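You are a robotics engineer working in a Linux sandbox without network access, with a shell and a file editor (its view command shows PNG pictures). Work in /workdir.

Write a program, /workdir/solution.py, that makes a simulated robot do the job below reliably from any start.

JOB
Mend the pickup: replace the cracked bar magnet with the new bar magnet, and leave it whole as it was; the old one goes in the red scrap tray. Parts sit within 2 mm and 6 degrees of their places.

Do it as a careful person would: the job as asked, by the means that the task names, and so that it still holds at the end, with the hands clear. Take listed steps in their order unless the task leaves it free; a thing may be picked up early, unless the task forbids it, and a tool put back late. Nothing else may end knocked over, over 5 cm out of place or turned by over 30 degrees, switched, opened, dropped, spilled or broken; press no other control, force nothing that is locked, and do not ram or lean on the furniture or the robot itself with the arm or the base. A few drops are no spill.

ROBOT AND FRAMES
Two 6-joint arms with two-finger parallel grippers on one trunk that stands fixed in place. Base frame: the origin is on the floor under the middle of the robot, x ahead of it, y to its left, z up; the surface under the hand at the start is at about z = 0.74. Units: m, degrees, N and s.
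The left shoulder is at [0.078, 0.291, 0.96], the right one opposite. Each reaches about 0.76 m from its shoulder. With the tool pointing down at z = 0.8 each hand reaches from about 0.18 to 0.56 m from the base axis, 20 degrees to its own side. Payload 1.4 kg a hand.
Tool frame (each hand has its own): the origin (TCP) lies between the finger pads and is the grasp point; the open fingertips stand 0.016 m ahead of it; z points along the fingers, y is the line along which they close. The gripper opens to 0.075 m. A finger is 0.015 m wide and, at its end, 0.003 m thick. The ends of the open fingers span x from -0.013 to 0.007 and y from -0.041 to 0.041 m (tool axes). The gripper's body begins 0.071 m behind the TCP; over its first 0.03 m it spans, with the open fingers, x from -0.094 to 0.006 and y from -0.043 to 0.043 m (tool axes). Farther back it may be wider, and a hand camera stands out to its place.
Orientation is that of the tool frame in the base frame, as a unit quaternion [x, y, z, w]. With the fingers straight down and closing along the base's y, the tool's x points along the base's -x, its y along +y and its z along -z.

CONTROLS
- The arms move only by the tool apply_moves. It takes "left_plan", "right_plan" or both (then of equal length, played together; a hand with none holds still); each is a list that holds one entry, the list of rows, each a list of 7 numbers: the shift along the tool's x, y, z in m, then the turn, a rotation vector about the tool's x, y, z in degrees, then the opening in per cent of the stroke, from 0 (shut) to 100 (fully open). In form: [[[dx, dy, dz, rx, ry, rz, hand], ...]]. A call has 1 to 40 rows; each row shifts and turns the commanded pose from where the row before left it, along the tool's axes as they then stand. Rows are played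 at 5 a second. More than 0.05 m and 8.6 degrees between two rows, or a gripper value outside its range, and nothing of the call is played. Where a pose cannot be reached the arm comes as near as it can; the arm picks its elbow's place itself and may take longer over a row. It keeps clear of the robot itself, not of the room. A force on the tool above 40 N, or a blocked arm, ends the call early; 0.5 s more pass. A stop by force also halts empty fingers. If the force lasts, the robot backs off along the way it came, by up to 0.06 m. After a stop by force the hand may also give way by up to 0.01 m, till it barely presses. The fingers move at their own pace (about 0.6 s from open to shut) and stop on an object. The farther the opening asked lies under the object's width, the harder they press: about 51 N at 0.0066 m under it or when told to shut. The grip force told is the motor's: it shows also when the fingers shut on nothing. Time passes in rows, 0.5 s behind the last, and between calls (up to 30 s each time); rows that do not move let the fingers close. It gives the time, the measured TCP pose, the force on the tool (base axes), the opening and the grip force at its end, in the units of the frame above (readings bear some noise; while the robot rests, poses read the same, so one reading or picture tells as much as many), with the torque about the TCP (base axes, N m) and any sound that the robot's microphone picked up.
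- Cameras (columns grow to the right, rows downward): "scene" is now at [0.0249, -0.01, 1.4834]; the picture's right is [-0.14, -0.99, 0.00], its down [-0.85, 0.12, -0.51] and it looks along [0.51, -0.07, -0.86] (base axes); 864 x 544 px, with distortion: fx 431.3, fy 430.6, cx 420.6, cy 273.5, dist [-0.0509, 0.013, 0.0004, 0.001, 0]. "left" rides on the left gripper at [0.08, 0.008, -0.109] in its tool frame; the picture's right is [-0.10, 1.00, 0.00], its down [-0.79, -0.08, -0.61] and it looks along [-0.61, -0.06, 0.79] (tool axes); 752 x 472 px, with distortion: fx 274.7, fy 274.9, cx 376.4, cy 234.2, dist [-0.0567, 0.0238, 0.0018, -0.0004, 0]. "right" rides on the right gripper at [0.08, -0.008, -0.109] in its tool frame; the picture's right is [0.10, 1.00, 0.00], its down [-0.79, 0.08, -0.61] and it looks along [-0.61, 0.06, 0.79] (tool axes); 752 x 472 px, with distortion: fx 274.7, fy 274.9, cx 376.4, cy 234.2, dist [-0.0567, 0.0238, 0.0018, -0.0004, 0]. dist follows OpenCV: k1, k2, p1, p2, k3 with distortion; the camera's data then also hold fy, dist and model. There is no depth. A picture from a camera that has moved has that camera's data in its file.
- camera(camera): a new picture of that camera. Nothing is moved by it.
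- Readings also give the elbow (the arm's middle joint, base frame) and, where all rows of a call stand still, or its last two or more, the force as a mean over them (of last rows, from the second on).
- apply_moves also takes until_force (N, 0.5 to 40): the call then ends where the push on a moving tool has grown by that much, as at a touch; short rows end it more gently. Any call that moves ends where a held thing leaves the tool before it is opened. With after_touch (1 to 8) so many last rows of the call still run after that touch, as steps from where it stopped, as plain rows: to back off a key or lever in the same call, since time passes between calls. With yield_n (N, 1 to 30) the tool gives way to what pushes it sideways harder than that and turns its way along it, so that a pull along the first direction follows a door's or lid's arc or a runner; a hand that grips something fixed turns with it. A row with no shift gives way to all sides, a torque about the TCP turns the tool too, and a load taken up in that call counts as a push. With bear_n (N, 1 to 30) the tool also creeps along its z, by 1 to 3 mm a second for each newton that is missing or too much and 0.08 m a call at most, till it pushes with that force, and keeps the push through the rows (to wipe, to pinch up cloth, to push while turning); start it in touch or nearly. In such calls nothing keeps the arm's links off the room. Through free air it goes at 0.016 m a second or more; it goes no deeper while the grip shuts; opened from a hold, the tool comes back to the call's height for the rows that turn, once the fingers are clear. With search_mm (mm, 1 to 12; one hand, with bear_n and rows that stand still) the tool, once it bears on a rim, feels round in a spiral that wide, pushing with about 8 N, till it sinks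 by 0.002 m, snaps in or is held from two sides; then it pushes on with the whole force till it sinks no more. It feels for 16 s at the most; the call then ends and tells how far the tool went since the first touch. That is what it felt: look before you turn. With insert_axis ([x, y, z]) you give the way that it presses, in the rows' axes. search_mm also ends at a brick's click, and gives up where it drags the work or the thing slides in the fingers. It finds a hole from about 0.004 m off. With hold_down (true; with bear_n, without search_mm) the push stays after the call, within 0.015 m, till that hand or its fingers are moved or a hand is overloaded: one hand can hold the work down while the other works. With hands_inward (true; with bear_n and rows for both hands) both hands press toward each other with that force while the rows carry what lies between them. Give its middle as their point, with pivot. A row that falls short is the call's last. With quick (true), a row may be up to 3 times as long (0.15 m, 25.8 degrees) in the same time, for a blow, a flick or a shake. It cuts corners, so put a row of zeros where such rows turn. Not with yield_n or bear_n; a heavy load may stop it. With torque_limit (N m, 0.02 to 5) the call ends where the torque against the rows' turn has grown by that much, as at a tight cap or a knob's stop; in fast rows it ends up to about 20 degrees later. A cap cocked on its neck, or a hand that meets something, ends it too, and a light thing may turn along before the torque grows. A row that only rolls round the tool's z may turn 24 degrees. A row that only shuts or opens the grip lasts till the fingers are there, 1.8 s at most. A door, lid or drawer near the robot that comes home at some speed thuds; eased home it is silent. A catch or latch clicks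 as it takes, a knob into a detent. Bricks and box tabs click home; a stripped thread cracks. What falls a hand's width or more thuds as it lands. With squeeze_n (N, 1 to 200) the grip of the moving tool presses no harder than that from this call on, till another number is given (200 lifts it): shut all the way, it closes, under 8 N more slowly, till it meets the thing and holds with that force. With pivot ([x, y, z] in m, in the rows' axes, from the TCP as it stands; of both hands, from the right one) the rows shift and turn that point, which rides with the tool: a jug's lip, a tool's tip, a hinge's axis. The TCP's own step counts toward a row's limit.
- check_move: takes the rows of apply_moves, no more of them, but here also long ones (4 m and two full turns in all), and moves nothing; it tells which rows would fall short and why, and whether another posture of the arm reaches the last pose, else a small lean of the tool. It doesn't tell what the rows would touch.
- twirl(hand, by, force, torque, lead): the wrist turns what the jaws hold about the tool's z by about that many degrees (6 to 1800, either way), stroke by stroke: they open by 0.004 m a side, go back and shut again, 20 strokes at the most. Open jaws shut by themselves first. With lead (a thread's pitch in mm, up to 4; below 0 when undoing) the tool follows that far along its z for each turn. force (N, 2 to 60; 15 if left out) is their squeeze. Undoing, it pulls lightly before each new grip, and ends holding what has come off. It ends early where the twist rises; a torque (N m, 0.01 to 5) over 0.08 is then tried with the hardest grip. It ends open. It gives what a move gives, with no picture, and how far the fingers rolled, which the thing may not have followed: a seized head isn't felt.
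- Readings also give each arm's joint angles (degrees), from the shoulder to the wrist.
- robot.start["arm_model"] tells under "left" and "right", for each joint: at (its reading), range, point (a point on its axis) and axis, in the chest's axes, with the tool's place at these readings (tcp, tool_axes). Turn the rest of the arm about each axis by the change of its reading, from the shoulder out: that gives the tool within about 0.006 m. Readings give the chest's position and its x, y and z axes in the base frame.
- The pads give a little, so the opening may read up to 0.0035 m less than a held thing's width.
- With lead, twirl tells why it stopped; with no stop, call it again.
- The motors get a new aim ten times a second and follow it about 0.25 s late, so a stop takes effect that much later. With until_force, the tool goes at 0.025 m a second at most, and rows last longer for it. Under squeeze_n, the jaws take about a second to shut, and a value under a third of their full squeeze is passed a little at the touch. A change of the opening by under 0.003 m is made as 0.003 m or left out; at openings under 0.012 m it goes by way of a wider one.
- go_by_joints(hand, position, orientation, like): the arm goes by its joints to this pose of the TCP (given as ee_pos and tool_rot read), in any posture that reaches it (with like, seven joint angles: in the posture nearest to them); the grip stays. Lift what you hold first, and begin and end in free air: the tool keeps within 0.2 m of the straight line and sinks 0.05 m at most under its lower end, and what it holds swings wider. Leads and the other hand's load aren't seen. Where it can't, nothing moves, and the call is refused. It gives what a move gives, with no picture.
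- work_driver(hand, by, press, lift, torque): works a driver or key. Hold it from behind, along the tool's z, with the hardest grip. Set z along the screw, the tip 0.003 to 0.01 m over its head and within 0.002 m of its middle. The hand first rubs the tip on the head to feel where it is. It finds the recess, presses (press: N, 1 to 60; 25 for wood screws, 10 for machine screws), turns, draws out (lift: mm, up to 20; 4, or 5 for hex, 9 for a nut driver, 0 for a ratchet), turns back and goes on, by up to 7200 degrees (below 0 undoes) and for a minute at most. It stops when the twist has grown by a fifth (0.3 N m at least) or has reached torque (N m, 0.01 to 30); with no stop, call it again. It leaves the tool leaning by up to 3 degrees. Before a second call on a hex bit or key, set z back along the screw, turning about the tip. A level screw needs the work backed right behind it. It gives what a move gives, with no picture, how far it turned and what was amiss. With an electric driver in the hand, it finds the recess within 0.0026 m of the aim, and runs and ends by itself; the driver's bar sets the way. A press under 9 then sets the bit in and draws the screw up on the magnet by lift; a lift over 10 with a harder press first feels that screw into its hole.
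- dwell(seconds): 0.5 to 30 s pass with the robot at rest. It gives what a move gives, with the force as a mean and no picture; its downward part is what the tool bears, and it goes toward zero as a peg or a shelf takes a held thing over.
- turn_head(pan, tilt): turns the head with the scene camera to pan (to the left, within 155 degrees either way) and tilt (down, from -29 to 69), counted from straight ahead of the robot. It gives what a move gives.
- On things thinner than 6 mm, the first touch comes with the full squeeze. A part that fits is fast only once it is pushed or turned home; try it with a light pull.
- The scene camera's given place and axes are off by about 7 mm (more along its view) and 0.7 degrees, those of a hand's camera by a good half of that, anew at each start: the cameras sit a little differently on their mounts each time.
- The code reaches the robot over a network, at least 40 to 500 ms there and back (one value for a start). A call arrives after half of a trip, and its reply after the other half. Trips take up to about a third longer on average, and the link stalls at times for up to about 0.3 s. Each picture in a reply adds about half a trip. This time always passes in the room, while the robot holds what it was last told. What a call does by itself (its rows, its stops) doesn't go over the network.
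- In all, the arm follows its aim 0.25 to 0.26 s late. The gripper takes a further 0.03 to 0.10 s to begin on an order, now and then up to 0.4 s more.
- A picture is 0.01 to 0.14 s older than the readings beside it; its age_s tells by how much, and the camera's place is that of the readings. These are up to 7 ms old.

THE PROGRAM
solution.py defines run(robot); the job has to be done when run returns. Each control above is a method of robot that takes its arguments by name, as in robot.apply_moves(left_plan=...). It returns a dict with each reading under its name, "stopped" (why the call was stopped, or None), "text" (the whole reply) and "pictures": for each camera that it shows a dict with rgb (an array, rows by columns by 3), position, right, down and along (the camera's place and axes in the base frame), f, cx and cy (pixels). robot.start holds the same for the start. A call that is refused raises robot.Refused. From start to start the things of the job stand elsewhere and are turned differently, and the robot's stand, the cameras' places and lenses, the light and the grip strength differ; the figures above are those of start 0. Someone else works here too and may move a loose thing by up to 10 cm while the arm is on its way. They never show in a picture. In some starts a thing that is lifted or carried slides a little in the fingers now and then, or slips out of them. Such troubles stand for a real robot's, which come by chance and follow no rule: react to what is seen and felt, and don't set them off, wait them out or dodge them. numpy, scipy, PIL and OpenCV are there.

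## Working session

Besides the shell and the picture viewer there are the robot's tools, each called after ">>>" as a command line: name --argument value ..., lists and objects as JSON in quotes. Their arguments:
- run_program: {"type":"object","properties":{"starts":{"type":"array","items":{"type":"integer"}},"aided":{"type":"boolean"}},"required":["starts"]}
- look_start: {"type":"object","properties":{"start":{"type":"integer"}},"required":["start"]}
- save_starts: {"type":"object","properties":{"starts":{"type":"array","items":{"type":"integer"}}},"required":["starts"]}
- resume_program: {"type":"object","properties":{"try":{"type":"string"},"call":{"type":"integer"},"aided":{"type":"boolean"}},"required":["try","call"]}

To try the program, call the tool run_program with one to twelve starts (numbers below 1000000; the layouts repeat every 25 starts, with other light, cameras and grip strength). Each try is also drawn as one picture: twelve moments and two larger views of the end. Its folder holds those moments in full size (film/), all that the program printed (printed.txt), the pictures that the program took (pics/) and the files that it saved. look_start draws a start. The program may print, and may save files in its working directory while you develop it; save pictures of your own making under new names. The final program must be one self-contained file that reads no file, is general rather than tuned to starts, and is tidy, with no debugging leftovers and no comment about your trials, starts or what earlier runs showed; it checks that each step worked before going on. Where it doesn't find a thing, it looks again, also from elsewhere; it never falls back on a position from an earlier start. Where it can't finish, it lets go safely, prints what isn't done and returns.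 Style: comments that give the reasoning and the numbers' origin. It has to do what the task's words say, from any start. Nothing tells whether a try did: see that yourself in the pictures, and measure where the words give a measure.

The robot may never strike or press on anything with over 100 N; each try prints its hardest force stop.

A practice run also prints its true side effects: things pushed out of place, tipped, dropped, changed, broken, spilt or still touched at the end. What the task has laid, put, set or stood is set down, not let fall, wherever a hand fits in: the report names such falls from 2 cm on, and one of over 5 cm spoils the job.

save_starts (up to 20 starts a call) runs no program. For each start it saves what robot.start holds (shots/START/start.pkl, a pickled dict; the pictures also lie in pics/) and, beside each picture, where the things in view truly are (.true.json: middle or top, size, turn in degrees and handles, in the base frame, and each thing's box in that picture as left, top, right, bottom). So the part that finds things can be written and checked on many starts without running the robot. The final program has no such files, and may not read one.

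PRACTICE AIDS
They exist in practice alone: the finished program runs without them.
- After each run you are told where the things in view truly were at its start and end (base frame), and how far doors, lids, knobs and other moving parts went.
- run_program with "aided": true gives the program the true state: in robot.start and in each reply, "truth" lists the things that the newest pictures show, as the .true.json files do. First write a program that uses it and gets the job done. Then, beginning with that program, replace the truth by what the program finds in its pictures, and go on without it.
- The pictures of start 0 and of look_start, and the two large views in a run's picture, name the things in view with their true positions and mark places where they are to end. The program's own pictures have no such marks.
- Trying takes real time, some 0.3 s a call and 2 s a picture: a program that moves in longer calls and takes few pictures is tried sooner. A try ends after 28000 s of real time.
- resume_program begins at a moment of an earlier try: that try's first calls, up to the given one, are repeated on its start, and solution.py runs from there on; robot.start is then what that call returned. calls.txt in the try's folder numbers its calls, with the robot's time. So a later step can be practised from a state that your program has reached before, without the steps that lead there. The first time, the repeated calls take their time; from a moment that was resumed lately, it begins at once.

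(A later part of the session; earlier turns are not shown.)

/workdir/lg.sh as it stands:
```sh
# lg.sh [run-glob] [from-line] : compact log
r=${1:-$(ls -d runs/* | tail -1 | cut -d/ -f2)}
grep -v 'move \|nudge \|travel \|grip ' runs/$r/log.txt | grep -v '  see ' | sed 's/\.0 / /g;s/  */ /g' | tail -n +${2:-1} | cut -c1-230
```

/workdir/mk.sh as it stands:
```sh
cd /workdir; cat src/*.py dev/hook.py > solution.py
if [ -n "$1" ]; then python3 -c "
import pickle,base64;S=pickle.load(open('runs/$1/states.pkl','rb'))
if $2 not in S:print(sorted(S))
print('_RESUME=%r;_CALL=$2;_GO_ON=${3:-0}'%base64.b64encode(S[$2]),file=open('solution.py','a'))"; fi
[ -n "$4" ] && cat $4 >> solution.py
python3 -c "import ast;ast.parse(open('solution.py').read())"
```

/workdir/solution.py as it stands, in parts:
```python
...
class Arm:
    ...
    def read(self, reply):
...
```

```bash
cd /workdir && cat src/a_geom.py src/c_pic.py
```

```text
"""Mend the pickup: swap its cracked bar magnet for the new one, and put it together again.

The head's camera maps the table. The cover, the bobbin and the cracked magnet then come off in turn, and the
new magnet, the bobbin and the cover go on. The motors tell a hand's pose only to some millimetres and degrees,
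so each hand is steered by its own camera: a known shape is fitted to the edges in the picture, which gives
the hand's true pose against that thing.

Every step is checked by the grip's width, by touch, by sound or by a look. After any trouble the hands are
emptied, the table is surveyed anew, and the next move is chosen from what then lies where.
"""
from collections import Counter
from contextlib import suppress
from functools import cache
from itertools import islice

import cv2
import numpy as np
from numpy.linalg import inv, norm
from scipy.spatial import ConvexHull
from scipy.spatial.transform import Rotation

MM = 0.001
DEG = np.pi / 180
ENDS = (1, -1)
TABLE = 0.74  # height of the table top, from the task


class Trouble(Exception):
    """A step did not work out; the text says what was seen."""


MISHAPS = Trouble, ValueError, LookupError  # also a picture or a posture that the sums cannot cope with


# ---------------------------------------------------------------- poses (4 x 4 matrices)

def frame(position=(0, 0, 0), turn=(0, 0, 0)):
    """The pose with this position (m) and rotation vector (rad)."""
    pose = np.eye(4)
    pose[:3, :3] = cv2.Rodrigues(np.array(turn, float))[0]
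    pose[:3, 3] = position
    return pose


def twist(pose):
    """Position and rotation vector of a pose, as six numbers."""
    return np.r_[pose[:3, 3], Rotation.from_matrix(pose[:3, :3]).as_rotvec()]


def apply(pose, points):
    return points @ pose[:3, :3].T + pose[:3, 3]


def heading(pose):
    """The direction of a thing's long (x) axis, seen from above."""
    return np.arctan2(pose[1, 0], pose[0, 0])


def flat(x, y, yaw, z=TABLE):
    """The pose of a thing that lies level."""
    return frame((x, y, z), (0, 0, yaw))


def levelled(pose, z=TABLE):
    return flat(*pose[:2, 3], heading(pose), z)


def raised(pose, height):
    return frame((0, 0, height)) @ pose


def turned(pose, quarters):
    """The pose after so many quarter turns about its own z."""
    return pose @ frame(turn=(0, 0, quarters * np.pi / 2))


def aligned(pose, other):
    """The pose of a thing that looks the same from both ends, turned so that it heads like the other."""
    return turned(pose, 2 * (pose[:2, 0] @ other[:2, 0] < 0))


def spread(x, y, z, roll, pitch, yaw):
    """How far a pose may be off along and about its own axes, from mm and degrees."""
    return np.r_[np.multiply((x, y, z), MM), np.multiply((roll, pitch, yaw), DEG)]


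# ---------------------------------------------------------------- shapes (sizes in mm)

def ring(half_x, half_y, z, radius=0, at=(0, 0)):
    """A level rectangle with rounded corners, anticlockwise."""
    arc = np.linspace(0, np.pi / 2, 1 if radius == 0 else 4 if radius < 8 else 7)
    points = np.array([(at[0] + i * (half_x - radius) + radius * np.cos(a + k * np.pi / 2),
                        at[1] + j * (half_y - radius) + radius * np.sin(a + k * np.pi / 2), z)
                       for k, (i, j) in enumerate([(1, 1), (-1, 1), (-1, -1), (1, -1)]) for a in arc])
    return points[norm(points - np.roll(points, 1, 0), axis=1) > 1e-6] * MM


def block(half_x, half_y, bottom, top, edges, radius=0, at=(0, 0)):
    """An upright piece of a shape; edges names those of its edges that show well."""
    return ring(half_x, half_y, bottom, radius, at), ring(half_x, half_y, top, radius, at), edges


def disc(radius, z, at):
    """A circle on a face: a hole or a screw head."""
    return block(radius, radius, z, z, "top", radius, at)


def walls(half_x, half_y, height):
    """Four thin walls, which hide things and are kept clear of, but have no edges to look for."""
    return [piece for i in ENDS for piece in (block(0.8, half_y, 0, height, "", at=(half_x * i, 0)),
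                                              block(half_x, 0.8, 0, height, "", at=(0, half_y * i)))]


class Shape:
    """Convex pieces, each spanned between two rings, with points every 2 mm along their edges.

    Of a piece's edges the "top" ones show from all sides; "rim" (the same), "foot" and "side" ones show
    only on its outline, where one of the two faces that meet there is turned to the eye."""

    def __init__(self, pieces, pose=np.eye(4)):
        self.pieces, self.solids, samples = [(apply(pose, a), apply(pose, b), edges) for a, b, edges in pieces], [], []
        for low, high, edges in self.pieces:
            after_low, after_high = np.roll(low, -1, 0), np.roll(high, -1, 0)
            wall = np.cross(after_low - low, high - low)
            up = np.tile(pose[:3, 2], (len(low), 1))
            lines = {"top": zip(high, after_high, 0 * up, 0 * up), "rim": zip(high, after_high, wall, up),
                     "foot": zip(low, after_low, wall, -up), "side": zip(low, high, wall, np.roll(wall, 1, 0))}
            for a, b, face_a, face_b in (line for kind in lines if kind in edges for line in lines[kind]):
                count = max(1, int(norm(b - a) / (2 * MM)))
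                samples += [(a + (b - a) * (k + 0.5) / count, (b - a) / norm(b - a), face_a, face_b)
                            for k in range(count)]
            if (high != low).any() and "hollow" not in edges:
                self.solids.append(np.unique(ConvexHull(np.r_[low, high]).equations.round(7), axis=0))
        self.points, self.along, self.face_a, self.face_b = np.reshape(samples, (-1, 4, 3)).transpose(1, 0, 2)
        self.corners = np.vstack([np.r_[low, high] for low, high, _ in self.pieces])
        self.size = self.corners.max(0)  # half its length, half its width, and its height
        self.close = self  # the shape with what else shows from close by

    def on_side(self):
        """The shape rolled over by a quarter turn, so that its underside faces along y."""
        return Shape(self.pieces, frame((0, self.size[2] / 2, self.size[1]), (np.pi / 2, 0, 0)))

    def hides(self, eye, points, grow):
        """Which points have a piece, grown by so much, between them and the eye."""
        hidden = np.zeros(len(points), bool)
        for planes in self.solids:
            a = planes[:, :3] @ eye + planes[:, 3] - grow
            b = points @ planes[:, :3].T + planes[:, 3] - grow
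            cut = a / np.where(a == b, 1e-12, a - b)
            enter = np.where((a > 0) & (b <= 0), cut, 0).max(1)
            leave = np.where((a <= 0) & (b > 0), cut, 1).min(1)
            hidden |= (enter < leave) & ~((a > 0) & (b > 0)).any(1)
        return hidden

    def distance(self, points):
        """A lower bound, up to 0.05 m, on the distance of the nearest of these points; negative inside."""
        points = points[((points > self.corners.min(0) - 0.05) & (points < self.size + 0.05)).all(1)]
        return min((points @ p[:, :3].T + p[:, 3]).max(1).min(initial=0.05) for p in self.solids)


# ---------------------------------------------------------------- finding a known shape in a picture

class Picture:
    """A picture, and the pose of its camera in the base frame."""

    def __init__(self, data, pose=None):
        self.rgb = cv2.GaussianBlur(data["rgb"].astype(np.float32), (0, 0), 0.6)
        # Grain is mostly one of brightness, so differences of colour count for more at an edge.
        self.vivid = self.rgb + 2 * (self.rgb - self.rgb.mean(2, keepdims=True))
        self.size = np.array(self.rgb.shape[1::-1])
        self.focal = np.array([data["f"], data["fy"]])
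        self.centre = np.array([data["cx"], data["cy"]])
        self.dist = np.array(data["dist"], float)
        axes = Rotation.from_matrix(np.array([data["right"], data["down"], data["along"]]).T)
        self.pose = frame(data["position"], axes.as_rotvec()) if pose is None else pose
        self.in_front = []  # (shape, pose, margin) of things that may hide what is sought

    def move(self, pose):
        """The camera turned out to be at this pose; what is in front of it goes along."""
        self.in_front = [(shape, pose @ inv(self.pose) @ place, margin) for shape, place, margin in self.in_front]
        self.pose = pose

    def project(self, pose, points):
        """The pixels of points that are given in the frame pose."""
        x, y, z = apply(inv(self.pose) @ pose, points).T
        x, y = x / np.maximum(z, 0.01), y / np.maximum(z, 0.01)
        k1, k2, p1, p2, k3 = self.dist
        r = x * x + y * y
        scale = 1 + r * (k1 + r * (k2 + r * k3))
        return np.c_[x * scale + 2 * p1 * x * y + p2 * (r + 2 * x * x),
                     y * scale + 2 * p2 * x * y + p1 * (r + 2 * y * y)] * self.focal + self.centre

    def on_level(self, pixels, z):
        """Where the rays of these pixels meet the height z, as x and y."""
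        plain = (np.reshape(pixels, (-1, 1, 2)) - self.centre) / self.focal
        rays = cv2.undistortPoints(plain, np.eye(3), self.dist)[:, 0]
        rays = np.c_[rays, np.ones(len(rays))] @ self.pose[:3, :3].T
        eye = self.pose[:3, 3]
        return eye[:2] + rays[:, :2] * (z - eye[2]) / np.minimum(rays[:, 2:], -1e-3)

    def shows(self, pose, points):
        """Which points lie in the picture with nothing known in front of them."""
        pixels = self.project(pose, points)
        seen = ((pixels > 3) & (pixels < self.size - 4)).all(1)
        for shape, place, margin in self.in_front:
            back = inv(place)
            seen &= ~shape.hides((back @ self.pose)[:3, 3], apply(back @ pose, points), margin)
        return seen

    def visible_edges(self, shape, pose):
        """The points and directions of the shape's edges that this camera sees."""
        eye = (inv(pose) @ self.pose)[:3, 3]
        view = eye - shape.points
        keep = np.flatnonzero((shape.face_a * view).sum(1) * (shape.face_b * view).sum(1) <= 0)
        keep = keep[~shape.hides(eye, shape.points[keep], -0.2 * MM)]
        keep = keep[self.shows(pose, shape.points[keep])]
        return shape.points[keep], shape.along[keep]

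    def edge_normals(self, pose, points, along):
        pixels = self.project(pose, points)
        step = self.project(pose, points + 0.1 * MM * along) - pixels
        return pixels, step[:, ::-1] * (-1, 1) / (norm(step, axis=1)[:, None] + 1e-12)

    def colours(self, pixels):
        return cv2.remap(self.vivid, pixels.astype(np.float32), None, cv2.INTER_LINEAR,
                         borderMode=cv2.BORDER_REPLICATE)

    def nearest_edges(self, pixels, normals, reach):
        """For each pixel the best edge within reach along its normal, and how clear it is (0 to 1)."""
        steps = np.arange(-reach - 1.5, reach + 1.51, 0.5)
        lines = pixels[:, None] + steps[:, None] * normals[:, None]
        beside = (normals[:, ::-1] * (-1, 1))[:, None]
        profile = sum(self.colours(lines + k * beside) for k in (-1, 0, 1)) / 3
        slope = norm(profile[:, 2:] - profile[:, :-2], axis=2)
        before, here, after, steps = slope[:, :-2], slope[:, 1:-1], slope[:, 2:], steps[2:-2]
        merit = ((here >= before) & (here > after)) * np.sqrt(here) * np.exp(-(steps / reach) ** 2)
        best = np.arange(len(pixels)), merit.argmax(1)
        a, b, c = before[best], here[best], after[best]
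        offset = steps[best[1]] + 0.25 * (a - c) / np.minimum(a - 2 * b + c, -1e-6)  # top of a parabola
        clear = (merit[best] > 0) * np.clip((b - 4) / 16, 0, 1)  # grain reaches 4 grey levels a pixel
        return pixels + (clear > 0)[:, None] * offset[:, None] * normals, clear

    def fit(self, shape, pose, expected, doubt, reaches=(4, 2.5, 1.5, 1.5)):
        """Pull the shape's edges onto the picture's, held to the expected pose within its doubt.

        Returns the pose and the share of the visible edges that then lie on an edge."""
        for reach in reaches:
            points, along = self.visible_edges(shape, pose)
            if len(points) < 15:
                return pose, 0.0
            pixels, normals = self.edge_normals(pose, points, along)
            found, clear = self.nearest_edges(pixels, normals, reach)

            def misfit(trial):
                return ((self.project(trial, points) - found) * normals).sum(1)

            error = misfit(pose)
            slopes = np.array([misfit(pose @ frame(d[:3], d[3:])) - error for d in 1e-5 * np.eye(6)]).T / 1e-5
            off, step = twist(inv(expected) @ pose), np.zeros(6)
            for _ in range(4):
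                weight = clear / (1 + ((error + slopes @ step) / (0.3 * reach)) ** 2)
                step = -np.linalg.solve(slopes.T @ (slopes * weight[:, None]) + np.diag(doubt ** -2),
                                        slopes.T @ (weight * error) + off * doubt ** -2)
            pose = pose @ frame(step[:3], step[3:])
        return pose, float(np.mean(np.sqrt(clear) * np.exp(-(misfit(pose) / 0.8) ** 2)))

    def edge_maps(self):
        """How much of an edge there is near each pixel, for eight directions of its normal."""
        dx, dy = (cv2.Sobel(self.vivid, cv2.CV_32F, i, 1 - i, scale=1 / 8) for i in (1, 0))
        xx, xy, yy = (dx * dx).sum(2), (dx * dy).sum(2), (dy * dy).sum(2)
        turns = np.arange(8, dtype=np.float32) * np.float32(np.pi / 8)
        across = [np.sqrt(np.abs(c * c * xx + 2 * c * s * xy + s * s * yy))
                  for c, s in zip(np.cos(turns), np.sin(turns))]
        pure = [np.maximum(across[k] - 1.5 * across[k - 4], 0) for k in range(8)]
        return np.array([cv2.GaussianBlur(p / (p + 8), (0, 0), 1.2) for p in pure])

    def locate(self, shape, expected, doubt, guesses=60, colour=None):
        """Search for the shape within the doubt about the expected pose; returns what fit returns.

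        Each guess at its pose is slid over the picture, and the best few are fitted. As the outline changes
        with the place, the later guesses are made round the best one so far. Given a mask of the shape's
        colour, a match counts only as far as the shape's top lies on that mask."""
        points, along = self.visible_edges(shape, expected)
        if len(points) < 15:
            return expected, 0.0
        middle = points.mean(0)
        few = slice(None, None, 1 + len(points) // 150)
        points, along = points[few], along[few]
        # The shifts square to the line of sight that move the shape by one column and one row.
        sight = (inv(expected) @ self.pose)[:3, 3] - middle
        rate = (self.project(expected, middle + MM * np.eye(3)) - self.project(expected, middle[None])).T / MM
        per_pixel = inv(np.vstack([rate, sight]))[:, :2]
        half = np.clip(3 * norm(rate * doubt[:3], axis=1), 3, 70).astype(int)
        pad = 140
        if not hasattr(self, "maps"):
            self.maps = np.pad(self.edge_maps(), ((0, 0), (pad, pad), (pad, pad)), constant_values=0.1)
        top = shape.size * [(x, y, 1) for x in np.linspace(-0.7, 0.7, 6) for y in (-0.5, 0.5)]
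        colour = None if colour is None else np.pad(colour.astype(np.float32), pad)

        def mean_at(maps, pixels, half_u, half_v):
            pixels = np.clip(pixels.round(), -60, self.size + 60).astype(int) + pad
            return sum(values[v - half_v:v + half_v + 1, u - half_u:u + half_u + 1]
                       for values, (u, v) in zip(maps, pixels)) / len(pixels)

        def in_colour(pose, half_u=0, half_v=0):
            if colour is None:
                return np.ones(1)
            return np.minimum(1, mean_at([colour] * len(top), self.project(pose, top), half_u, half_v) / 0.65)

        def slide(guess, half_u, half_v):
            pixels, normals = self.edge_normals(expected @ guess, points, along)
            ways = np.round(np.arctan2(normals[:, 1], normals[:, 0]) * 8 / np.pi).astype(int) % 8
            score = mean_at([self.maps[way] for way in ways], pixels, half_u, half_v)
            score = score * in_colour(expected @ guess, half_u, half_v)
            shifts = np.stack(np.meshgrid(np.arange(-half_u, half_u + 1), np.arange(-half_v, half_v + 1)), -1)
            shifts = shifts @ per_pixel.T
            score = score - 0.002 * (((shifts + guess[:3, 3]) / doubt[:3]) ** 2).sum(2)
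            best = np.unravel_index(score.argmax(), score.shape)
            return score[best] - 0.002 * np.sum((twist(guess) / doubt)[3:] ** 2), frame(shifts[best]) @ guess

        ranked = [slide(np.eye(4), *half)]
        for k, step in enumerate(np.random.default_rng(0).normal(size=(2 * guesses, 6)) * doubt):
            near = k >= guesses
            start = ranked[k % 5][1] if near else np.eye(4)
            if near:
                step = step * 0.5
                step[:3] = sight * (step[:3] @ sight) / (sight @ sight)
            guess = start @ frame(middle + step[:3], step[3:]) @ frame(-middle)
            ranked = sorted([*ranked, slide(guess, *np.minimum(half, 15 if near else 70))], key=lambda entry: -entry[0])
        fits = [self.fit(shape, expected @ guess, expected, doubt) for _, guess in ranked[:2 + guesses // 15]]
        return max(((pose, match * in_colour(pose).item()) for pose, match in fits),
                   key=lambda fit: fit[1] - 0.003 * np.sum((twist(inv(expected) @ fit[0]) / doubt) ** 2))
```

```bash
cd /workdir && sh mk.sh; cat dev/fake.py >> solution.py; echo '_SEED=11;_PROB=lambda name,seated:0.4 if name=="bobbin" else 0.2;_DIST=(.002,.11)' >> solution.py; python3 -c "import ast;ast.parse(open('solution.py').read())"
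```

```text
(no output)
```

>>> run_program --starts '[100,101,102,103,104,105,106,107,108,109,122,124]' --aided true

```text
start 100: the program ran to its end; ended at 466 s after 256 calls; force stops 0; side effects: none; picture: runs/079_start100/film.png
truly, at the start (base frame, m): new bar magnet middle [0.382, 0.03, 0.743], turned 75.0 degrees; wound bobbin middle [0.495, 0.08, 0.782], turned -90.0 degrees; pickup cover middle [0.495, 0.08, 0.779], turned -90.0 degrees; red scrap tray top [0.505, -0.21, 0.744], turned -90.0 degrees; magnet rest middle [0.425, -0.09, 0.744], turned -90.0 degrees; red scrap tray middle [0.505, -0.21, 0.752], turned -90.0 degrees
truly, at the end (base frame, m): wound bobbin middle [0.495, 0.081, 0.782], turned -90.0 degrees; pickup cover middle [0.495, 0.08, 0.779], turned -90.0 degrees; cracked bar magnet middle [0.508, -0.211, 0.747], turned -179.0 degrees; red scrap tray top [0.509, -0.212, 0.744], turned -90.0 degrees; red scrap tray middle [0.509, -0.212, 0.752], turned -90.0 degrees; magnet rest middle [0.425, -0.09, 0.744], turned -90.0 degrees
Done: the new magnet is in the pickup, and the cracked one is in the scrap tray.

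start 101: the program ran to its end; ended at 647 s after 308 calls; force stops 0; side effects: none; picture: runs/079_start101/film.png
truly, at the start (base frame, m): new bar magnet middle [0.523, 0.129, 0.743], turned 166.0 degrees; wound bobbin middle [0.545, 0.23, 0.782], turned -90.0 degrees; pickup cover middle [0.545, 0.23, 0.779], turned -90.0 degrees; red scrap tray top [0.555, -0.06, 0.744], turned -90.0 degrees; magnet rest middle [0.475, 0.06, 0.744], turned -90.0 degrees; red scrap tray middle [0.555, -0.06, 0.752], turned -90.0 degrees
truly, at the end (base frame, m): wound bobbin middle [0.544, 0.23, 0.782], turned -90.0 degrees; pickup cover middle [0.545, 0.23, 0.779], turned 91.0 degrees; cracked bar magnet middle [0.549, -0.061, 0.747], turned 0.0 degrees; red scrap tray top [0.555, -0.06, 0.744], turned -90.0 degrees
24 the held thing left the tool ( 
102 the held thing left the tool ( 
Done: the new magnet is in the pickup, and the cracked one is in the scrap tray.

start 102: the program ran to its end; ended at 507 s after 276 calls; force stops 0; side effects: none; picture: runs/079_start102/film.png
truly, at the start (base frame, m): new bar magnet middle [0.452, 0.205, 0.743], turned -75.0 degrees; wound bobbin middle [0.545, 0.13, 0.782], turned -90.0 degrees; pickup cover middle [0.545, 0.13, 0.779], turned -90.0 degrees; red scrap tray top [0.555, -0.16, 0.744], turned -90.0 degrees; magnet rest middle [0.475, -0.04, 0.744], turned -90.0 degrees; red scrap tray middle [0.555, -0.16, 0.752], turned -90.0 degrees; pickup leaflet middle [0.72, 0.269, 0.873], turned -83.0 degrees
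truly, at the end (base frame, m): wound bobbin middle [0.545, 0.13, 0.782], turned -90.0 degrees; pickup cover middle [0.545, 0.13, 0.779], turned -90.0 degrees; cracked bar magnet middle [0.559, -0.159, 0.747], turned 1.0 degrees; red scrap tray top [0.555, -0.16, 0.744], turned -90.0 degrees
181 the held thing left the tool ( 
Done: the new magnet is in the pickup, and the cracked one is in the scrap tray.

start 103: the program ran to its end; ended at 645 s after 308 calls; force stops 0; side effects: none; picture: runs/079_start103/film.png
truly, at the start (base frame, m): new bar magnet middle [0.404, 0.084, 0.743], turned 59.0 degrees; wound bobbin middle [0.545, 0.13, 0.782], turned -90.0 degrees; pickup cover middle [0.545, 0.13, 0.779], turned -90.0 degrees; red scrap tray top [0.555, -0.16, 0.744], turned -90.0 degrees; magnet rest middle [0.475, -0.04, 0.744], turned -90.0 degrees; red scrap tray middle [0.555, -0.16, 0.752], turned -90.0 degrees
truly, at the end (base frame, m): wound bobbin middle [0.544, 0.13, 0.782], turned 90.0 degrees; pickup cover middle [0.545, 0.13, 0.779], turned -90.0 degrees; cracked bar magnet middle [0.557, -0.157, 0.747], turned -179.0 degrees; red scrap tray top [0.555, -0.16, 0.744], turned -90.0 degrees
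58 the held thing left the tool ( 
Done: the new magnet is in the pickup, and the cracked one is in the scrap tray.

start 104: the program ran to its end; ended at 530 s after 274 calls; force stops 0; side effects: none; picture: runs/079_start104/film.png
truly, at the start (base frame, m): new bar magnet middle [0.449, 0.122, 0.743], turned 120.0 degrees; wound bobbin middle [0.545, 0.18, 0.782], turned -90.0 degrees; pickup cover middle [0.545, 0.18, 0.779], turned -90.0 degrees; red scrap tray top [0.555, -0.11, 0.744], turned -90.0 degrees; magnet rest middle [0.475, 0.01, 0.744], turned -90.0 degrees; red scrap tray middle [0.555, -0.11, 0.752], turned -90.0 degrees
truly, at the end (base frame, m): wound bobbin middle [0.545, 0.18, 0.782], turned -90.0 degrees; pickup cover middle [0.545, 0.18, 0.779], turned -90.0 degrees; cracked bar magnet middle [0.558, -0.106, 0.747], turned -179.0 degrees; red scrap tray top [0.555, -0.11, 0.744], turned -90.0 degrees
92 the cracked magnet has been mo  taken in another wa
220 the held thing left the tool ( 
Done: the new magnet is in the pickup, and the cracked one is in the scrap tray.

start 105: the program ran to its end; ended at 601 s after 299 calls; force stops 0; side effects: none; picture: runs/079_start105/film.png
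truly, at the start (base frame, m): new bar magnet middle [0.401, 0.052, 0.743], turned 112.0 degrees; wound bobbin middle [0.545, 0.18, 0.782], turned -90.0 degrees; pickup cover middle [0.545, 0.18, 0.779], turned -90.0 degrees; red scrap tray top [0.555, -0.11, 0.744], turned -90.0 degrees; magnet rest middle [0.475, 0.01, 0.744], turned -90.0 degrees; red scrap tray middle [0.555, -0.11, 0.752], turned -90.0 degrees; pickup leaflet middle [0.748, 0.276, 0.873], turned -90.0 degrees
truly, at the end (base frame, m): wound bobbin middle [0.545, 0.18, 0.782], turned -90.0 degrees; pickup cover middle [0.545, 0.18, 0.779], turned -90.0 degrees; cracked bar magnet middle [0.558, -0.11, 0.747], turned 0.0 degrees; red scrap tray top [0.556, -0.11, 0.744], turned -90.0 degrees
86 the held thing left the tool ( 
Done: the new magnet is in the pickup, and the cracked one is in the scrap tray.

start 106: the program ran to its end; ended at 719 s after 338 calls; force stops 0; side effects: none; picture: runs/079_start106/film.png
truly, at the start (base frame, m): new bar magnet middle [0.35, 0.196, 0.743], turned 58.0 degrees; wound bobbin middle [0.495, 0.18, 0.782], turned -90.0 degrees; pickup cover middle [0.495, 0.18, 0.779], turned -90.0 degrees; red scrap tray top [0.505, -0.11, 0.744], turned -90.0 degrees; magnet rest middle [0.425, 0.01, 0.744], turned -90.0 degrees; red scrap tray middle [0.505, -0.11, 0.752], turned -90.0 degrees; pickup leaflet middle [0.66, 0.283, 0.873], turned -94.0 degrees
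truly, at the end (base frame, m): wound bobbin middle [0.495, 0.18, 0.782], turned -89.0 degrees; pickup cover middle [0.495, 0.18, 0.779], turned -89.0 degrees; cracked bar magnet middle [0.52, -0.103, 0.75], turned 1.0 degrees; red scrap tray top [0.507, -0.109, 0.744], turned -90.0 degrees; red scrap tray middle [0.507, -0.109, 0.752], turned -90.0 degrees
79 the held thing left the tool ( 
247 the left hand does not see the 
Done: the new magnet is in the pickup, and the cracked one is in the scrap tray.

start 107: the program ran to its end; ended at 491 s after 247 calls; force stops 0; side effects: none; picture: runs/079_start107/film.png
truly, at the start (base frame, m): new bar magnet middle [0.359, -0.141, 0.743], turned -127.0 degrees; wound bobbin middle [0.495, 0.08, 0.782], turned -90.0 degrees; pickup cover middle [0.495, 0.08, 0.779], turned -90.0 degrees; red scrap tray top [0.505, -0.21, 0.744], turned -90.0 degrees; magnet rest middle [0.425, -0.09, 0.744], turned -90.0 degrees; red scrap tray middle [0.505, -0.21, 0.752], turned -90.0 degrees; pickup leaflet middle [0.658, 0.256, 0.873], turned -85.0 degrees
truly, at the end (base frame, m): wound bobbin middle [0.494, 0.08, 0.782], turned -90.0 degrees; pickup cover middle [0.495, 0.08, 0.779], turned -90.0 degrees; cracked bar magnet middle [0.506, -0.211, 0.747], turned -180.0 degrees; red scrap tray top [0.505, -0.212, 0.744], turned -90.0 degrees; red scrap tray middle [0.505, -0.212, 0.752], turned -90.0 degrees; magnet rest middle [0.425, -0.09, 0.744], turned -90.0 degrees
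53 the held thing left the tool ( 
187 the held thing left the tool ( 
Done: the new magnet is in the pickup, and the cracked one is in the scrap tray.

start 108: the program ran to its end; ended at 449 s after 245 calls; force stops 0; side effects: none; picture: runs/079_start108/film.png
truly, at the start (base frame, m): new bar magnet middle [0.544, 0.181, 0.743], turned 138.0 degrees; wound bobbin middle [0.495, 0.08, 0.782], turned -90.0 degrees; pickup cover middle [0.495, 0.08, 0.779], turned -90.0 degrees; red scrap tray top [0.505, -0.21, 0.744], turned -90.0 degrees; magnet rest middle [0.425, -0.09, 0.744], turned -90.0 degrees; red scrap tray middle [0.505, -0.21, 0.752], turned -90.0 degrees; pickup leaflet middle [0.695, 0.213, 0.873], turned -89.0 degrees
truly, at the end (base frame, m): wound bobbin middle [0.495, 0.081, 0.782], turned -90.0 degrees; pickup cover middle [0.495, 0.08, 0.779], turned -90.0 degrees; cracked bar magnet middle [0.509, -0.207, 0.747], turned -179.0 degrees; red scrap tray top [0.507, -0.21, 0.744], turned -90.0 degrees; red scrap tray middle [0.507, -0.21, 0.752], turned -90.0 degrees; magnet rest middle [0.425, -0.09, 0.744], turned -90.0 degrees
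Done: the new magnet is in the pickup, and the cracked one is in the scrap tray.

start 109: the program ran to its end; ended at 572 s after 269 calls; force stops 0; side effects: none; picture: runs/079_start109/film.png
truly, at the start (base frame, m): new bar magnet middle [0.54, 0.029, 0.743], turned 33.0 degrees; wound bobbin middle [0.495, 0.13, 0.782], turned -90.0 degrees; pickup cover middle [0.495, 0.13, 0.779], turned -90.0 degrees; red scrap tray top [0.505, -0.16, 0.744], turned -90.0 degrees; magnet rest middle [0.425, -0.04, 0.744], turned -90.0 degrees; red scrap tray middle [0.505, -0.16, 0.752], turned -90.0 degrees; pickup leaflet middle [0.684, 0.294, 0.873], turned -92.0 degrees
truly, at the end (base frame, m): wound bobbin middle [0.495, 0.13, 0.782], turned -90.0 degrees; pickup cover middle [0.495, 0.13, 0.779], turned -90.0 degrees; cracked bar magnet middle [0.509, -0.156, 0.75], turned 179.0 degrees; red scrap tray top [0.505, -0.16, 0.744], turned -90.0 degrees; red scrap tray middle [0.505, -0.16, 0.752], turned -90.0 degrees
60 the held thing left the tool ( 
86 the held thing left the tool ( 
150 the held thing left the tool ( 
Done: the new magnet is in the pickup, and the cracked one is in the scrap tray.

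start 122: the program ran to its end; ended at 1185 s after 483 calls; force stops 0; side effects: none; picture: runs/079_start122/film.png
truly, at the start (base frame, m): new bar magnet middle [0.555, -0.051, 0.743], turned -109.0 degrees; wound bobbin middle [0.545, 0.08, 0.782], turned -90.0 degrees; pickup cover middle [0.545, 0.08, 0.779], turned -90.0 degrees; red scrap tray top [0.486, -0.184, 0.744], turned -10.0 degrees; magnet rest middle [0.475, -0.09, 0.744], turned -90.0 degrees; red scrap tray middle [0.486, -0.184, 0.752], turned -10.0 degrees
truly, at the end (base frame, m): wound bobbin middle [0.546, 0.08, 0.782], turned -90.0 degrees; pickup cover middle [0.545, 0.08, 0.779], turned -89.0 degrees; cracked bar magnet middle [0.485, -0.183, 0.747], turned -10.0 degrees; red scrap tray top [0.486, -0.184, 0.744], turned -10.0 degrees; red scrap tray middle [0.486, -0.184, 0.752], turned -10.0 degrees; magnet rest middle [0.475, -0.09, 0.744], turned -90.0 degrees
126 the held thing left the tool ( 
148 the fingers missed the cracked 
170 the fingers missed the cracked 
182 the right hand does not see th  was
205 the fingers missed the cracked 
231 the fingers missed the cracked 
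246 the right hand does not see th  was
378 the held thing left the tool ( 
Done: the new magnet is in the pickup, and the cracked one is in the scrap tray.

start 124: the program ran to its end; ended at 1492 s after 674 calls; force stops 0; side effects: none; picture: runs/079_start124/film.png
truly, at the start (base frame, m): new bar magnet middle [0.381, 0.037, 0.743], turned -127.0 degrees; wound bobbin middle [0.435, 0.124, 0.782], turned -45.0 degrees; pickup cover middle [0.435, 0.124, 0.779], turned -45.0 degrees; red scrap tray top [0.647, -0.074, 0.744], turned -45.0 degrees; pickup leaflet middle [0.417, 0.378, 0.873], turned -43.0 degrees; magnet rest middle [0.506, -0.046, 0.744], turned -45.0 degrees; red scrap tray middle [0.647, -0.074, 0.752], turned -45.0 degrees
truly, at the end (base frame, m): wound bobbin middle [0.435, 0.124, 0.782], turned -45.0 degrees; pickup cover middle [0.435, 0.124, 0.779], turned 136.0 degrees; cracked bar magnet middle [0.652, -0.07, 0.747], turned -134.0 degrees; red scrap tray top [0.652, -0.072, 0.744], turned -45.0 degrees; pickup leaflet middle [0.417, 0.378, 0.873], turned -43.0 degrees
54 the left arm stopped: stopped   held thing left the
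83 the fingers missed the bobbin 
214 the held thing left the tool ( 
285 the left hand does not see the 
297 the left hand does not see the 
331 the held thing left the tool ( 
342 the left hand does not see the 
525 the held thing left the tool ( 
Done: the new magnet is in the pickup, and the cracked one is in the scrap tray.
```

```bash
cd /workdir; for s in 122 124; do echo == $s; sh lg.sh 079_start$s | grep -v 'steer\|in seat\|SURVEY\|TRANSFER\|INSPECT\|heard\|SLID' | cut -c1-170 | sed -n 7,62p; done
```

```text
== 122
 91 192 LAY 440 90 740 0 0 0.0
104 221 PICK cracked magnet right lean 25 ends False off 0 way 0 at 439.6 90.8 740 0 0 0.2
124 267 LAY 478.5 -198.7 744 0 0 79.1
126 275 FAKE SLIP cracked magnet 97
126 275 TROUBLE the held thing left the tool (fake)
130 285 ODD 
133 301 MADE OUT cracked magnet merit 0.75 way 1 458.9 18.8 740 -0 -0 -164.4 TRUE 464 34 z 3 yaw 16 tilt 0.0
133 301 PICK cracked magnet right lean 15 ends False off 0 way 1 at 458.9 18.8 740 -0 -0 -164.4
148 345 TROUBLE the fingers missed the cracked magnet
153 358 ODD 
156 374 MADE OUT cracked magnet merit 0.74 way 1 462.6 14.7 740 0 0 15.6 TRUE 468 29 z 3 yaw 16 tilt 0.0
156 374 PICK cracked magnet right lean 15 ends False off 0 way 1 at 462.6 14.7 740 0 0 15.6
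170 416 TROUBLE the fingers missed the cracked magnet
175 429 ODD 
178 444 MADE OUT cracked magnet merit 0.76 way 1 465.4 11.6 740 -0 -0 -166.7 TRUE 470 26 z 3 yaw 13 tilt 0.0
178 444 PICK cracked magnet right lean 20 ends False off 0 way 1 at 465.4 11.6 740 -0 -0 -166.7
182 469 TROUBLE the right hand does not see the cracked magnet where it was
187 482 ODD 
190 497 MADE OUT cracked magnet merit 0.74 way 1 465.1 11.9 740 0 0 13.3 TRUE 470 26 z 3 yaw 13 tilt 0.0
190 497 PICK cracked magnet right lean 20 ends False off 0 way 1 at 465.1 11.9 740 0 0 13.3
205 539 TROUBLE the fingers missed the cracked magnet
210 552 ODD 
213 567 MADE OUT cracked magnet merit 0.59 way 0 466.2 16.6 740 -0 -0 -166.2 TRUE 472 30 z 3 yaw 14 tilt 0.0
216 575 MADE OUT cracked magnet merit 0.77 way 1 467.2 16.5 740 -0 -0 -166.2 TRUE 472 30 z 3 yaw 14 tilt 0.0
216 575 PICK cracked magnet right lean 25 ends False off 0 way 1 at 467.2 16.5 740 -0 -0 -166.2
231 618 TROUBLE the fingers missed the cracked magnet
236 631 ODD 
239 646 MADE OUT cracked magnet merit 0.64 way 0 470.5 16.9 740 -0 -0 -166.7 TRUE 476 30 z 3 yaw 14 tilt 0.0
242 654 MADE OUT cracked magnet merit 0.75 way 1 471 16.3 740 0 0 13.3 TRUE 476 30 z 3 yaw 14 tilt 0.0
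242 654 PICK cracked magnet right lean 25 ends False off 0 way 1 at 471 16.3 740 0 0 13.3
246 678 TROUBLE the right hand does not see the cracked magnet where it was
251 692 ODD 
254 707 MADE OUT cracked magnet merit 0.63 way 0 471 16.6 740 -0 -0 -166.5 TRUE 476 30 z 3 yaw 14 tilt 0.0
257 714 MADE OUT cracked magnet merit 0.62 way 0 471.1 16.4 740 -0 -0 -166.7 TRUE 476 30 z 3 yaw 14 tilt 0.0
260 726 MADE OUT cracked magnet merit 0.80 way 0 473.2 16.5 740 -0 -0 -167.1 TRUE 476 30 z 3 yaw 14 tilt 0.0
263 734 MADE OUT cracked magnet merit 0.84 way 0 473.1 16.7 740 -0 -0 -167.3 TRUE 476 30 z 3 yaw 14 tilt 0.0
263 734 PICK cracked magnet right lean 20 ends False off 0 way 0 at 473.1 16.7 740 0 0 12.7
280 775 LAY 478.5 -198.6 744 0 0 -11.2
294 803 PICK new magnet right lean 30 ends True off 0 way 0 at 547.8 -67 740 -0 -0 -109.2
311 834 LAY 440 90 740 0 0 -45.0
322 857 PICK new magnet left lean 30 ends False off 0 way 0 at 440.9 89.3 740 0 0 -45.3
339 896 INSERT
355 924 LANDED -0.1 0.3 0.5 0.2 -0.1 0 TRUE 545 79 z 33 yaw -90 tilt 1.0
360 932 PICK bobbin left lean 35 ends False off 0 way 0 at 407.8 5.2 740 0 0 -88.3
376 961 INSERT
378 970 FAKE SLIP bobbin 44
378 970 TROUBLE the held thing left the tool (fake)
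384 983 ODD 
387 997 MADE OUT bobbin merit 0.83 way 0 421.2 17.7 740 -0 -0 -95.1 TRUE 423 27 z 6 yaw -94 tilt 0.0
387 997 PICK bobbin left lean 30 ends False off 0 way 0 at 421.2 17.7 740 -0 -0 -95.1
404 1035 INSERT
425 1072 LANDED -0.1 -0 0.3 1.2 -1.4 0 TRUE 545 81 z 42 yaw -90 tilt 1.0
429 1077 PICK cover left lean 35 ends False off 0 way 0 at 460.4 266.1 740 -0 -0 -90.7
448 1108 INSERT
471 1152 LANDED 0 0.1 1.2 0.4 -0.3 0.2 TRUE 545 80 z 41 yaw -90 tilt 1.0
483 1184 ODD 
== 124
 60 112 ODD 
 63 126 MADE OUT bobbin merit 0.59 way 0 438 130.2 776 0 0 -44.9 TRUE 435 124 z 42 yaw -45 tilt 0.0
 66 138 MADE OUT bobbin merit 0.71 way 0 439.3 129.9 774.6 0.3 0.3 -45.3 TRUE 435 124 z 42 yaw -45 tilt 0.0
 66 138 PICK bobbin left lean 10 ends False off 0 way 0 at 439.3 129.9 774.6 0.3 0.3 -45.3
 83 172 TROUBLE the fingers missed the bobbin
 88 182 ODD 
 91 196 MADE OUT bobbin merit 0.61 way 0 438 130.2 776 0 0 -44.9 TRUE 435 124 z 42 yaw -45 tilt 0.0
 94 205 MADE OUT bobbin merit 0.61 way 0 438 130.2 776 0 0 -44.9 TRUE 435 124 z 42 yaw -45 tilt 0.0
 97 218 MADE OUT bobbin merit 0.72 way 0 442 127.7 773.6 4.2 3.9 -45.6 TRUE 435 124 z 42 yaw -45 tilt 0.0
 97 218 PICK bobbin left lean 15 ends False off 0 way 0 at 442 127.7 773.6 4.2 3.9 -45.6
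117 257 LAY 310 120 740 0 0 -45.5
127 276 PICK cracked magnet left lean 15 ends False off 0 way 0 at 438 130.2 769.5 0 0 -44.9
144 309 LAY 440 0 740 -0 -0 -90.0
155 329 PICK cracked magnet right lean 35 ends False off 0 way 0 at 441.1 -3.6 740 -0 -0 -90.4
179 379 LAY 649.2 -67.2 744 -0 -0 -135.0
194 408 PICK new magnet left lean 15 ends False off 0 way 0 at 383.9 43.6 740 -0 -0 -126.9
212 446 INSERT
214 454 FAKE SLIP new magnet 56
214 454 TROUBLE the held thing left the tool (fake)
220 466 ODD 
223 480 MADE OUT new magnet merit 0.61 way 0 401 77.2 740 -0 -0 -97.1 TRUE 398 72 z 3 yaw -98 tilt 0.0
223 480 PICK new magnet left lean 10 ends False off 0 way 0 at 401 77.2 740 -0 -0 -97.1
238 512 INSERT
252 533 LANDED 2 0.6 5.9 0.6 -0.6 0 TRUE 437 122 z 38 yaw -45 tilt 3.0
274 558 LANDED -0.9 -0.1 0.3 -0.3 0.2 0 TRUE 435 124 z 33 yaw -45 tilt 1.0
282 574 MADE OUT new magnet merit 0.77 way 0 438 130.2 769.5 0 0 -44.9 TRUE 435 124 z 33 yaw -45 tilt 0.0
282 574 PICK bobbin left lean 15 ends False off 0 way 0 at 305.1 128 740 0 0 -49.6
285 589 TROUBLE the left hand does not see the bobbin where it was
290 600 ODD 
293 616 MADE OUT bobbin merit 0.76 way 0 302.9 127.3 740 0 0 -50.3 TRUE 302 121 z 6 yaw -50 tilt 0.0
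293 616 PICK bobbin left lean 15 ends False off 0 way 0 at 302.9 127.3 740 0 0 -50.3
297 637 TROUBLE the left hand does not see the bobbin where it was
302 648 ODD 
305 664 MADE OUT bobbin merit 0.78 way 0 302.7 127.3 740 0 0 -50.2 TRUE 302 121 z 6 yaw -50 tilt 0.0
308 671 MADE OUT bobbin merit 0.79 way 0 303.2 127.9 740 0 0 -50.3 TRUE 302 121 z 6 yaw -50 tilt 0.0
311 683 MADE OUT bobbin merit 0.88 way 0 301.1 123.3 740 0 0 -50.7 TRUE 302 121 z 6 yaw -50 tilt 0.0
311 683 PICK bobbin left lean 10 ends False off 0 way 0 at 301.1 123.3 740 0 0 -50.7
329 726 INSERT
331 734 FAKE SLIP bobbin 97
331 734 TROUBLE the held thing left the tool (fake)
335 743 ODD 
338 758 MADE OUT bobbin merit 0.85 way 0 371.8 118 740 0 0 -47.1 TRUE 369 111 z 6 yaw -47 tilt 0.0
338 758 DRAG bobbin left lean 10 by -17.7 -17.7 0 0 0 0.0
342 780 TROUBLE the left hand does not see the bobbin where it was
347 790 ODD 
350 806 MADE OUT bobbin merit 0.86 way 0 372 118 740 0 0 -46.9 TRUE 369 111 z 6 yaw -47 tilt 0.0
350 806 DRAG bobbin left lean 10 by -17.7 -17.7 0 0 0 0.0
387 874 MADE OUT bobbin merit 0.75 way 0 372.1 118.3 740 0 0 -47.2 TRUE 369 111 z 6 yaw -47 tilt 0.0
387 874 DRAG bobbin left lean 10 by -17.7 -17.7 0 0 0 0.0
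415 930 MADE OUT bobbin merit 0.57 way 0 371.6 118.1 740 0 0 -47 TRUE 369 111 z 6 yaw -47 tilt 0.0
419 949 MADE OUT bobbin merit 0.73 way 0 372.2 118.5 740 0 0 -47.2 TRUE 369 111 z 6 yaw -47 tilt 0.0
419 949 DRAG bobbin left lean 10 by -13.4 -32.3 0 0 0 0.0
457 1018 MADE OUT bobbin merit 0.60 way 0 371.4 117.8 740 0 0 -46.5 TRUE 369 111 z 6 yaw -47 tilt 0.0
461 1036 MADE OUT bobbin merit 0.71 way 0 372.1 118.7 740 0 0 -47 TRUE 369 111 z 6 yaw -47 tilt 0.0
461 1036 DRAG bobbin left lean 10 by -13.4 -32.3 0 0 0 0.0
474 1074 MADE OUT bobbin merit 0.87 way 0 362.5 95.3 740 0 0 -47.3 TRUE 360 89 z 6 yaw -47 tilt 0.0
```

```bash
cd /workdir && awk '$1>=133 && $1<=148' runs/079_start122/log.txt | cut -c1-190 | sed 's/  */ /g' | tail -24; echo; awk '$1>=282 && $1<=297' runs/079_start124/log.txt | grep -a 'see \|TROUBLE\|travel' | sed 's/  */ /g' | cut -c1-150; cat dev/ov.py | head -20
```

```text
133 301 see board 0.74 -0.5 1.8 1.9 1.4 0.4 -0.5
133 301 in seat cracked magnet 0.37
133 301 MADE OUT cracked magnet merit 0.75 way 1 458.9 18.8 740.0 -0.0 -0.0 -164.4 TRUE 464.0 34.0 z 3.0 yaw 16.0 tilt 0.0
133 301 TRANSFER cracked magnet -> tray
133 301 PICK cracked magnet right lean 15 ends False off 0 way 1 at 458.9 18.8 740.0 -0.0 -0.0 -164.4
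134 310 grip 19.0 -> 19.1
134 310 travel left err -6.3 -18.5 3.3 -1.4 -1.9 -0.9
135 317 travel right err -6.1 -15.6 -7.5 0.6 2.9 -4.6
137 325 see magnet/side 0.49 2.6 3.1 -1.0 0.0 -0.0 -1.1
137 325 see magnet/side 0.49 2.6 3.1 -1.0 0.0 -0.0 -1.1
140 331 nudge -2.9 -2.3 -9.0 | 0.0 0.2 -0.5 left -1.3 -0.9 -0.2 | -0.0 0.2 0.1 F 0.3 0.1 0.7
141 331 steer -0.3 0.0 h21 y0.5 | 1.5 0.0 h11 y-0.1 m0.46 tilt 0.0 -0.2 elbow 55
142 334 nudge -6.6 -5.3 -15.5 | -0.0 0.2 0.1 left -0.2 0.5 3.3 | 0.7 -0.5 0.1 F 0.8 1.7 0.0
143 336 nudge 1.5 1.9 -1.2 | 0.7 -0.5 0.1 left 1.1 -2.4 -0.2 | 0.3 0.0 0.1 F 0.3 0.0 0.5
144 338 nudge 1.1 -2.4 -4.7 | 0.3 0.0 0.1 left -0.7 -0.3 -4.2 | 0.3 0.0 0.2 F -0.4 1.0 2.2
145 340 nudge -0.7 -0.3 -8.7 | 0.3 0.0 0.2 left -0.9 -0.4 -8.2 | 0.3 0.2 0.2 F 1.3 2.5 6.2
146 342 grip 0.0 -> 0.0
148 345 grip 21.3 -> 20.9
148 345 TROUBLE the fingers missed the cracked magnet

282 574 see board 0.73 2.3 3.0 -0.7 1.5 -0.3 0.1
283 583 travel left err 3.0 7.7 1.0 0.7 0.8 -2.7
285 589 see bobbin 0.15 11.2 34.7 23.0 -0.0 -1.2 3.2
285 589 see bobbin 0.15 22.9 36.1 21.1 0.3 -1.3 3.3
285 589 TROUBLE the left hand does not see the bobbin where it was
287 594 travel left err 3.0 7.7 1.0 0.7 0.8 -2.7
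290 600 travel right err 3.1 4.8 -4.0 -2.6 0.1 1.8
294 624 travel right err 3.1 4.8 -4.0 -2.6 0.1 1.8
295 632 travel left err 3.0 7.7 1.0 0.7 0.8 -2.7
297 637 see bobbin 0.31 29.9 37.1 25.8 -0.3 -0.6 4.2
297 637 see bobbin 0.31 30.4 37.3 25.4 -0.3 -0.5 4.3
297 637 TROUBLE the left hand does not see the bobbin where it was
# ov.py run cols zoom call[:crop]...
exec(open('/workdir/dev/u.py').read())
def load(run):
    run=glob.glob(f'/workdir/runs/{run}')[0];F=pickle.load(open(run+'/fits.pkl','rb'))
    calls=[int(l.split()[0]) for l in open(run+'/calls.txt') if 'camera' in l]
    files=[f for f in sorted(glob.glob(run+'/pics/*.png'),key=lambda f:int(os.path.basename(f).split('_')[0])) if '/000_' not in f]
    return F,dict(zip(calls[::-1],files[::-1]))
SH={'heldbob':BOBBIN.close,'board':BARE_BOARD,'heldcover':HELD_COVER,**THINGS,**{n.split()[-1]+('','/side','/down')[k]:p for n,v in PARTS.items() for k,p in enumerate(v)},**{f'P{k}':pickup(*WHOLE[:k]) for k in range(4)}}
def pic_of(f,file):
    p=Picture(loadpic(file),f[5]);p.in_front=[(Shape(x),P,m) for x,P,m in f[6]];return p
if __name__=='__main__':
    F,files=load(sys.argv[1]);ims=[];z=float(sys.argv[3])
    for a in sys.argv[4:]:
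        c,*cr=a.split(':');c=int(c);cr=tuple(map(int,cr[0].split(','))) if cr else (235,40,515,320)
        fs=[f for f in F if f[0] and int(f[0].split('_')[0])==c]
        p=Picture(loadpic(files[c]));im=draw(p,[],cr,z,f'{c} '+' '.join('%s %.2f'%(f[1],f[4]) for f in fs))
        for k,f in enumerate(fs[:3]):
            p=pic_of(f,files[c]);B=SH[f[1]] if f[7] is None else Shape(f[7]);it=[(B,f[3])]
            L=[p.project(f[3],p.visible_edges(B,f[3])[0])]
            if k==0 and p.in_front and p.size[0]<800:
```

```bash
cd /workdir && python3 dev/ov.py 079_start124 2 1 285:0,0,752,472 297:0,0,752,472 && cp pics/m1.png pics/m2.png && python3 dev/ov.py 079_start122 3 1.8 133:256,60,496,300 137:256,60,496,300 141:256,60,496,300
```

```text
(no output)
```

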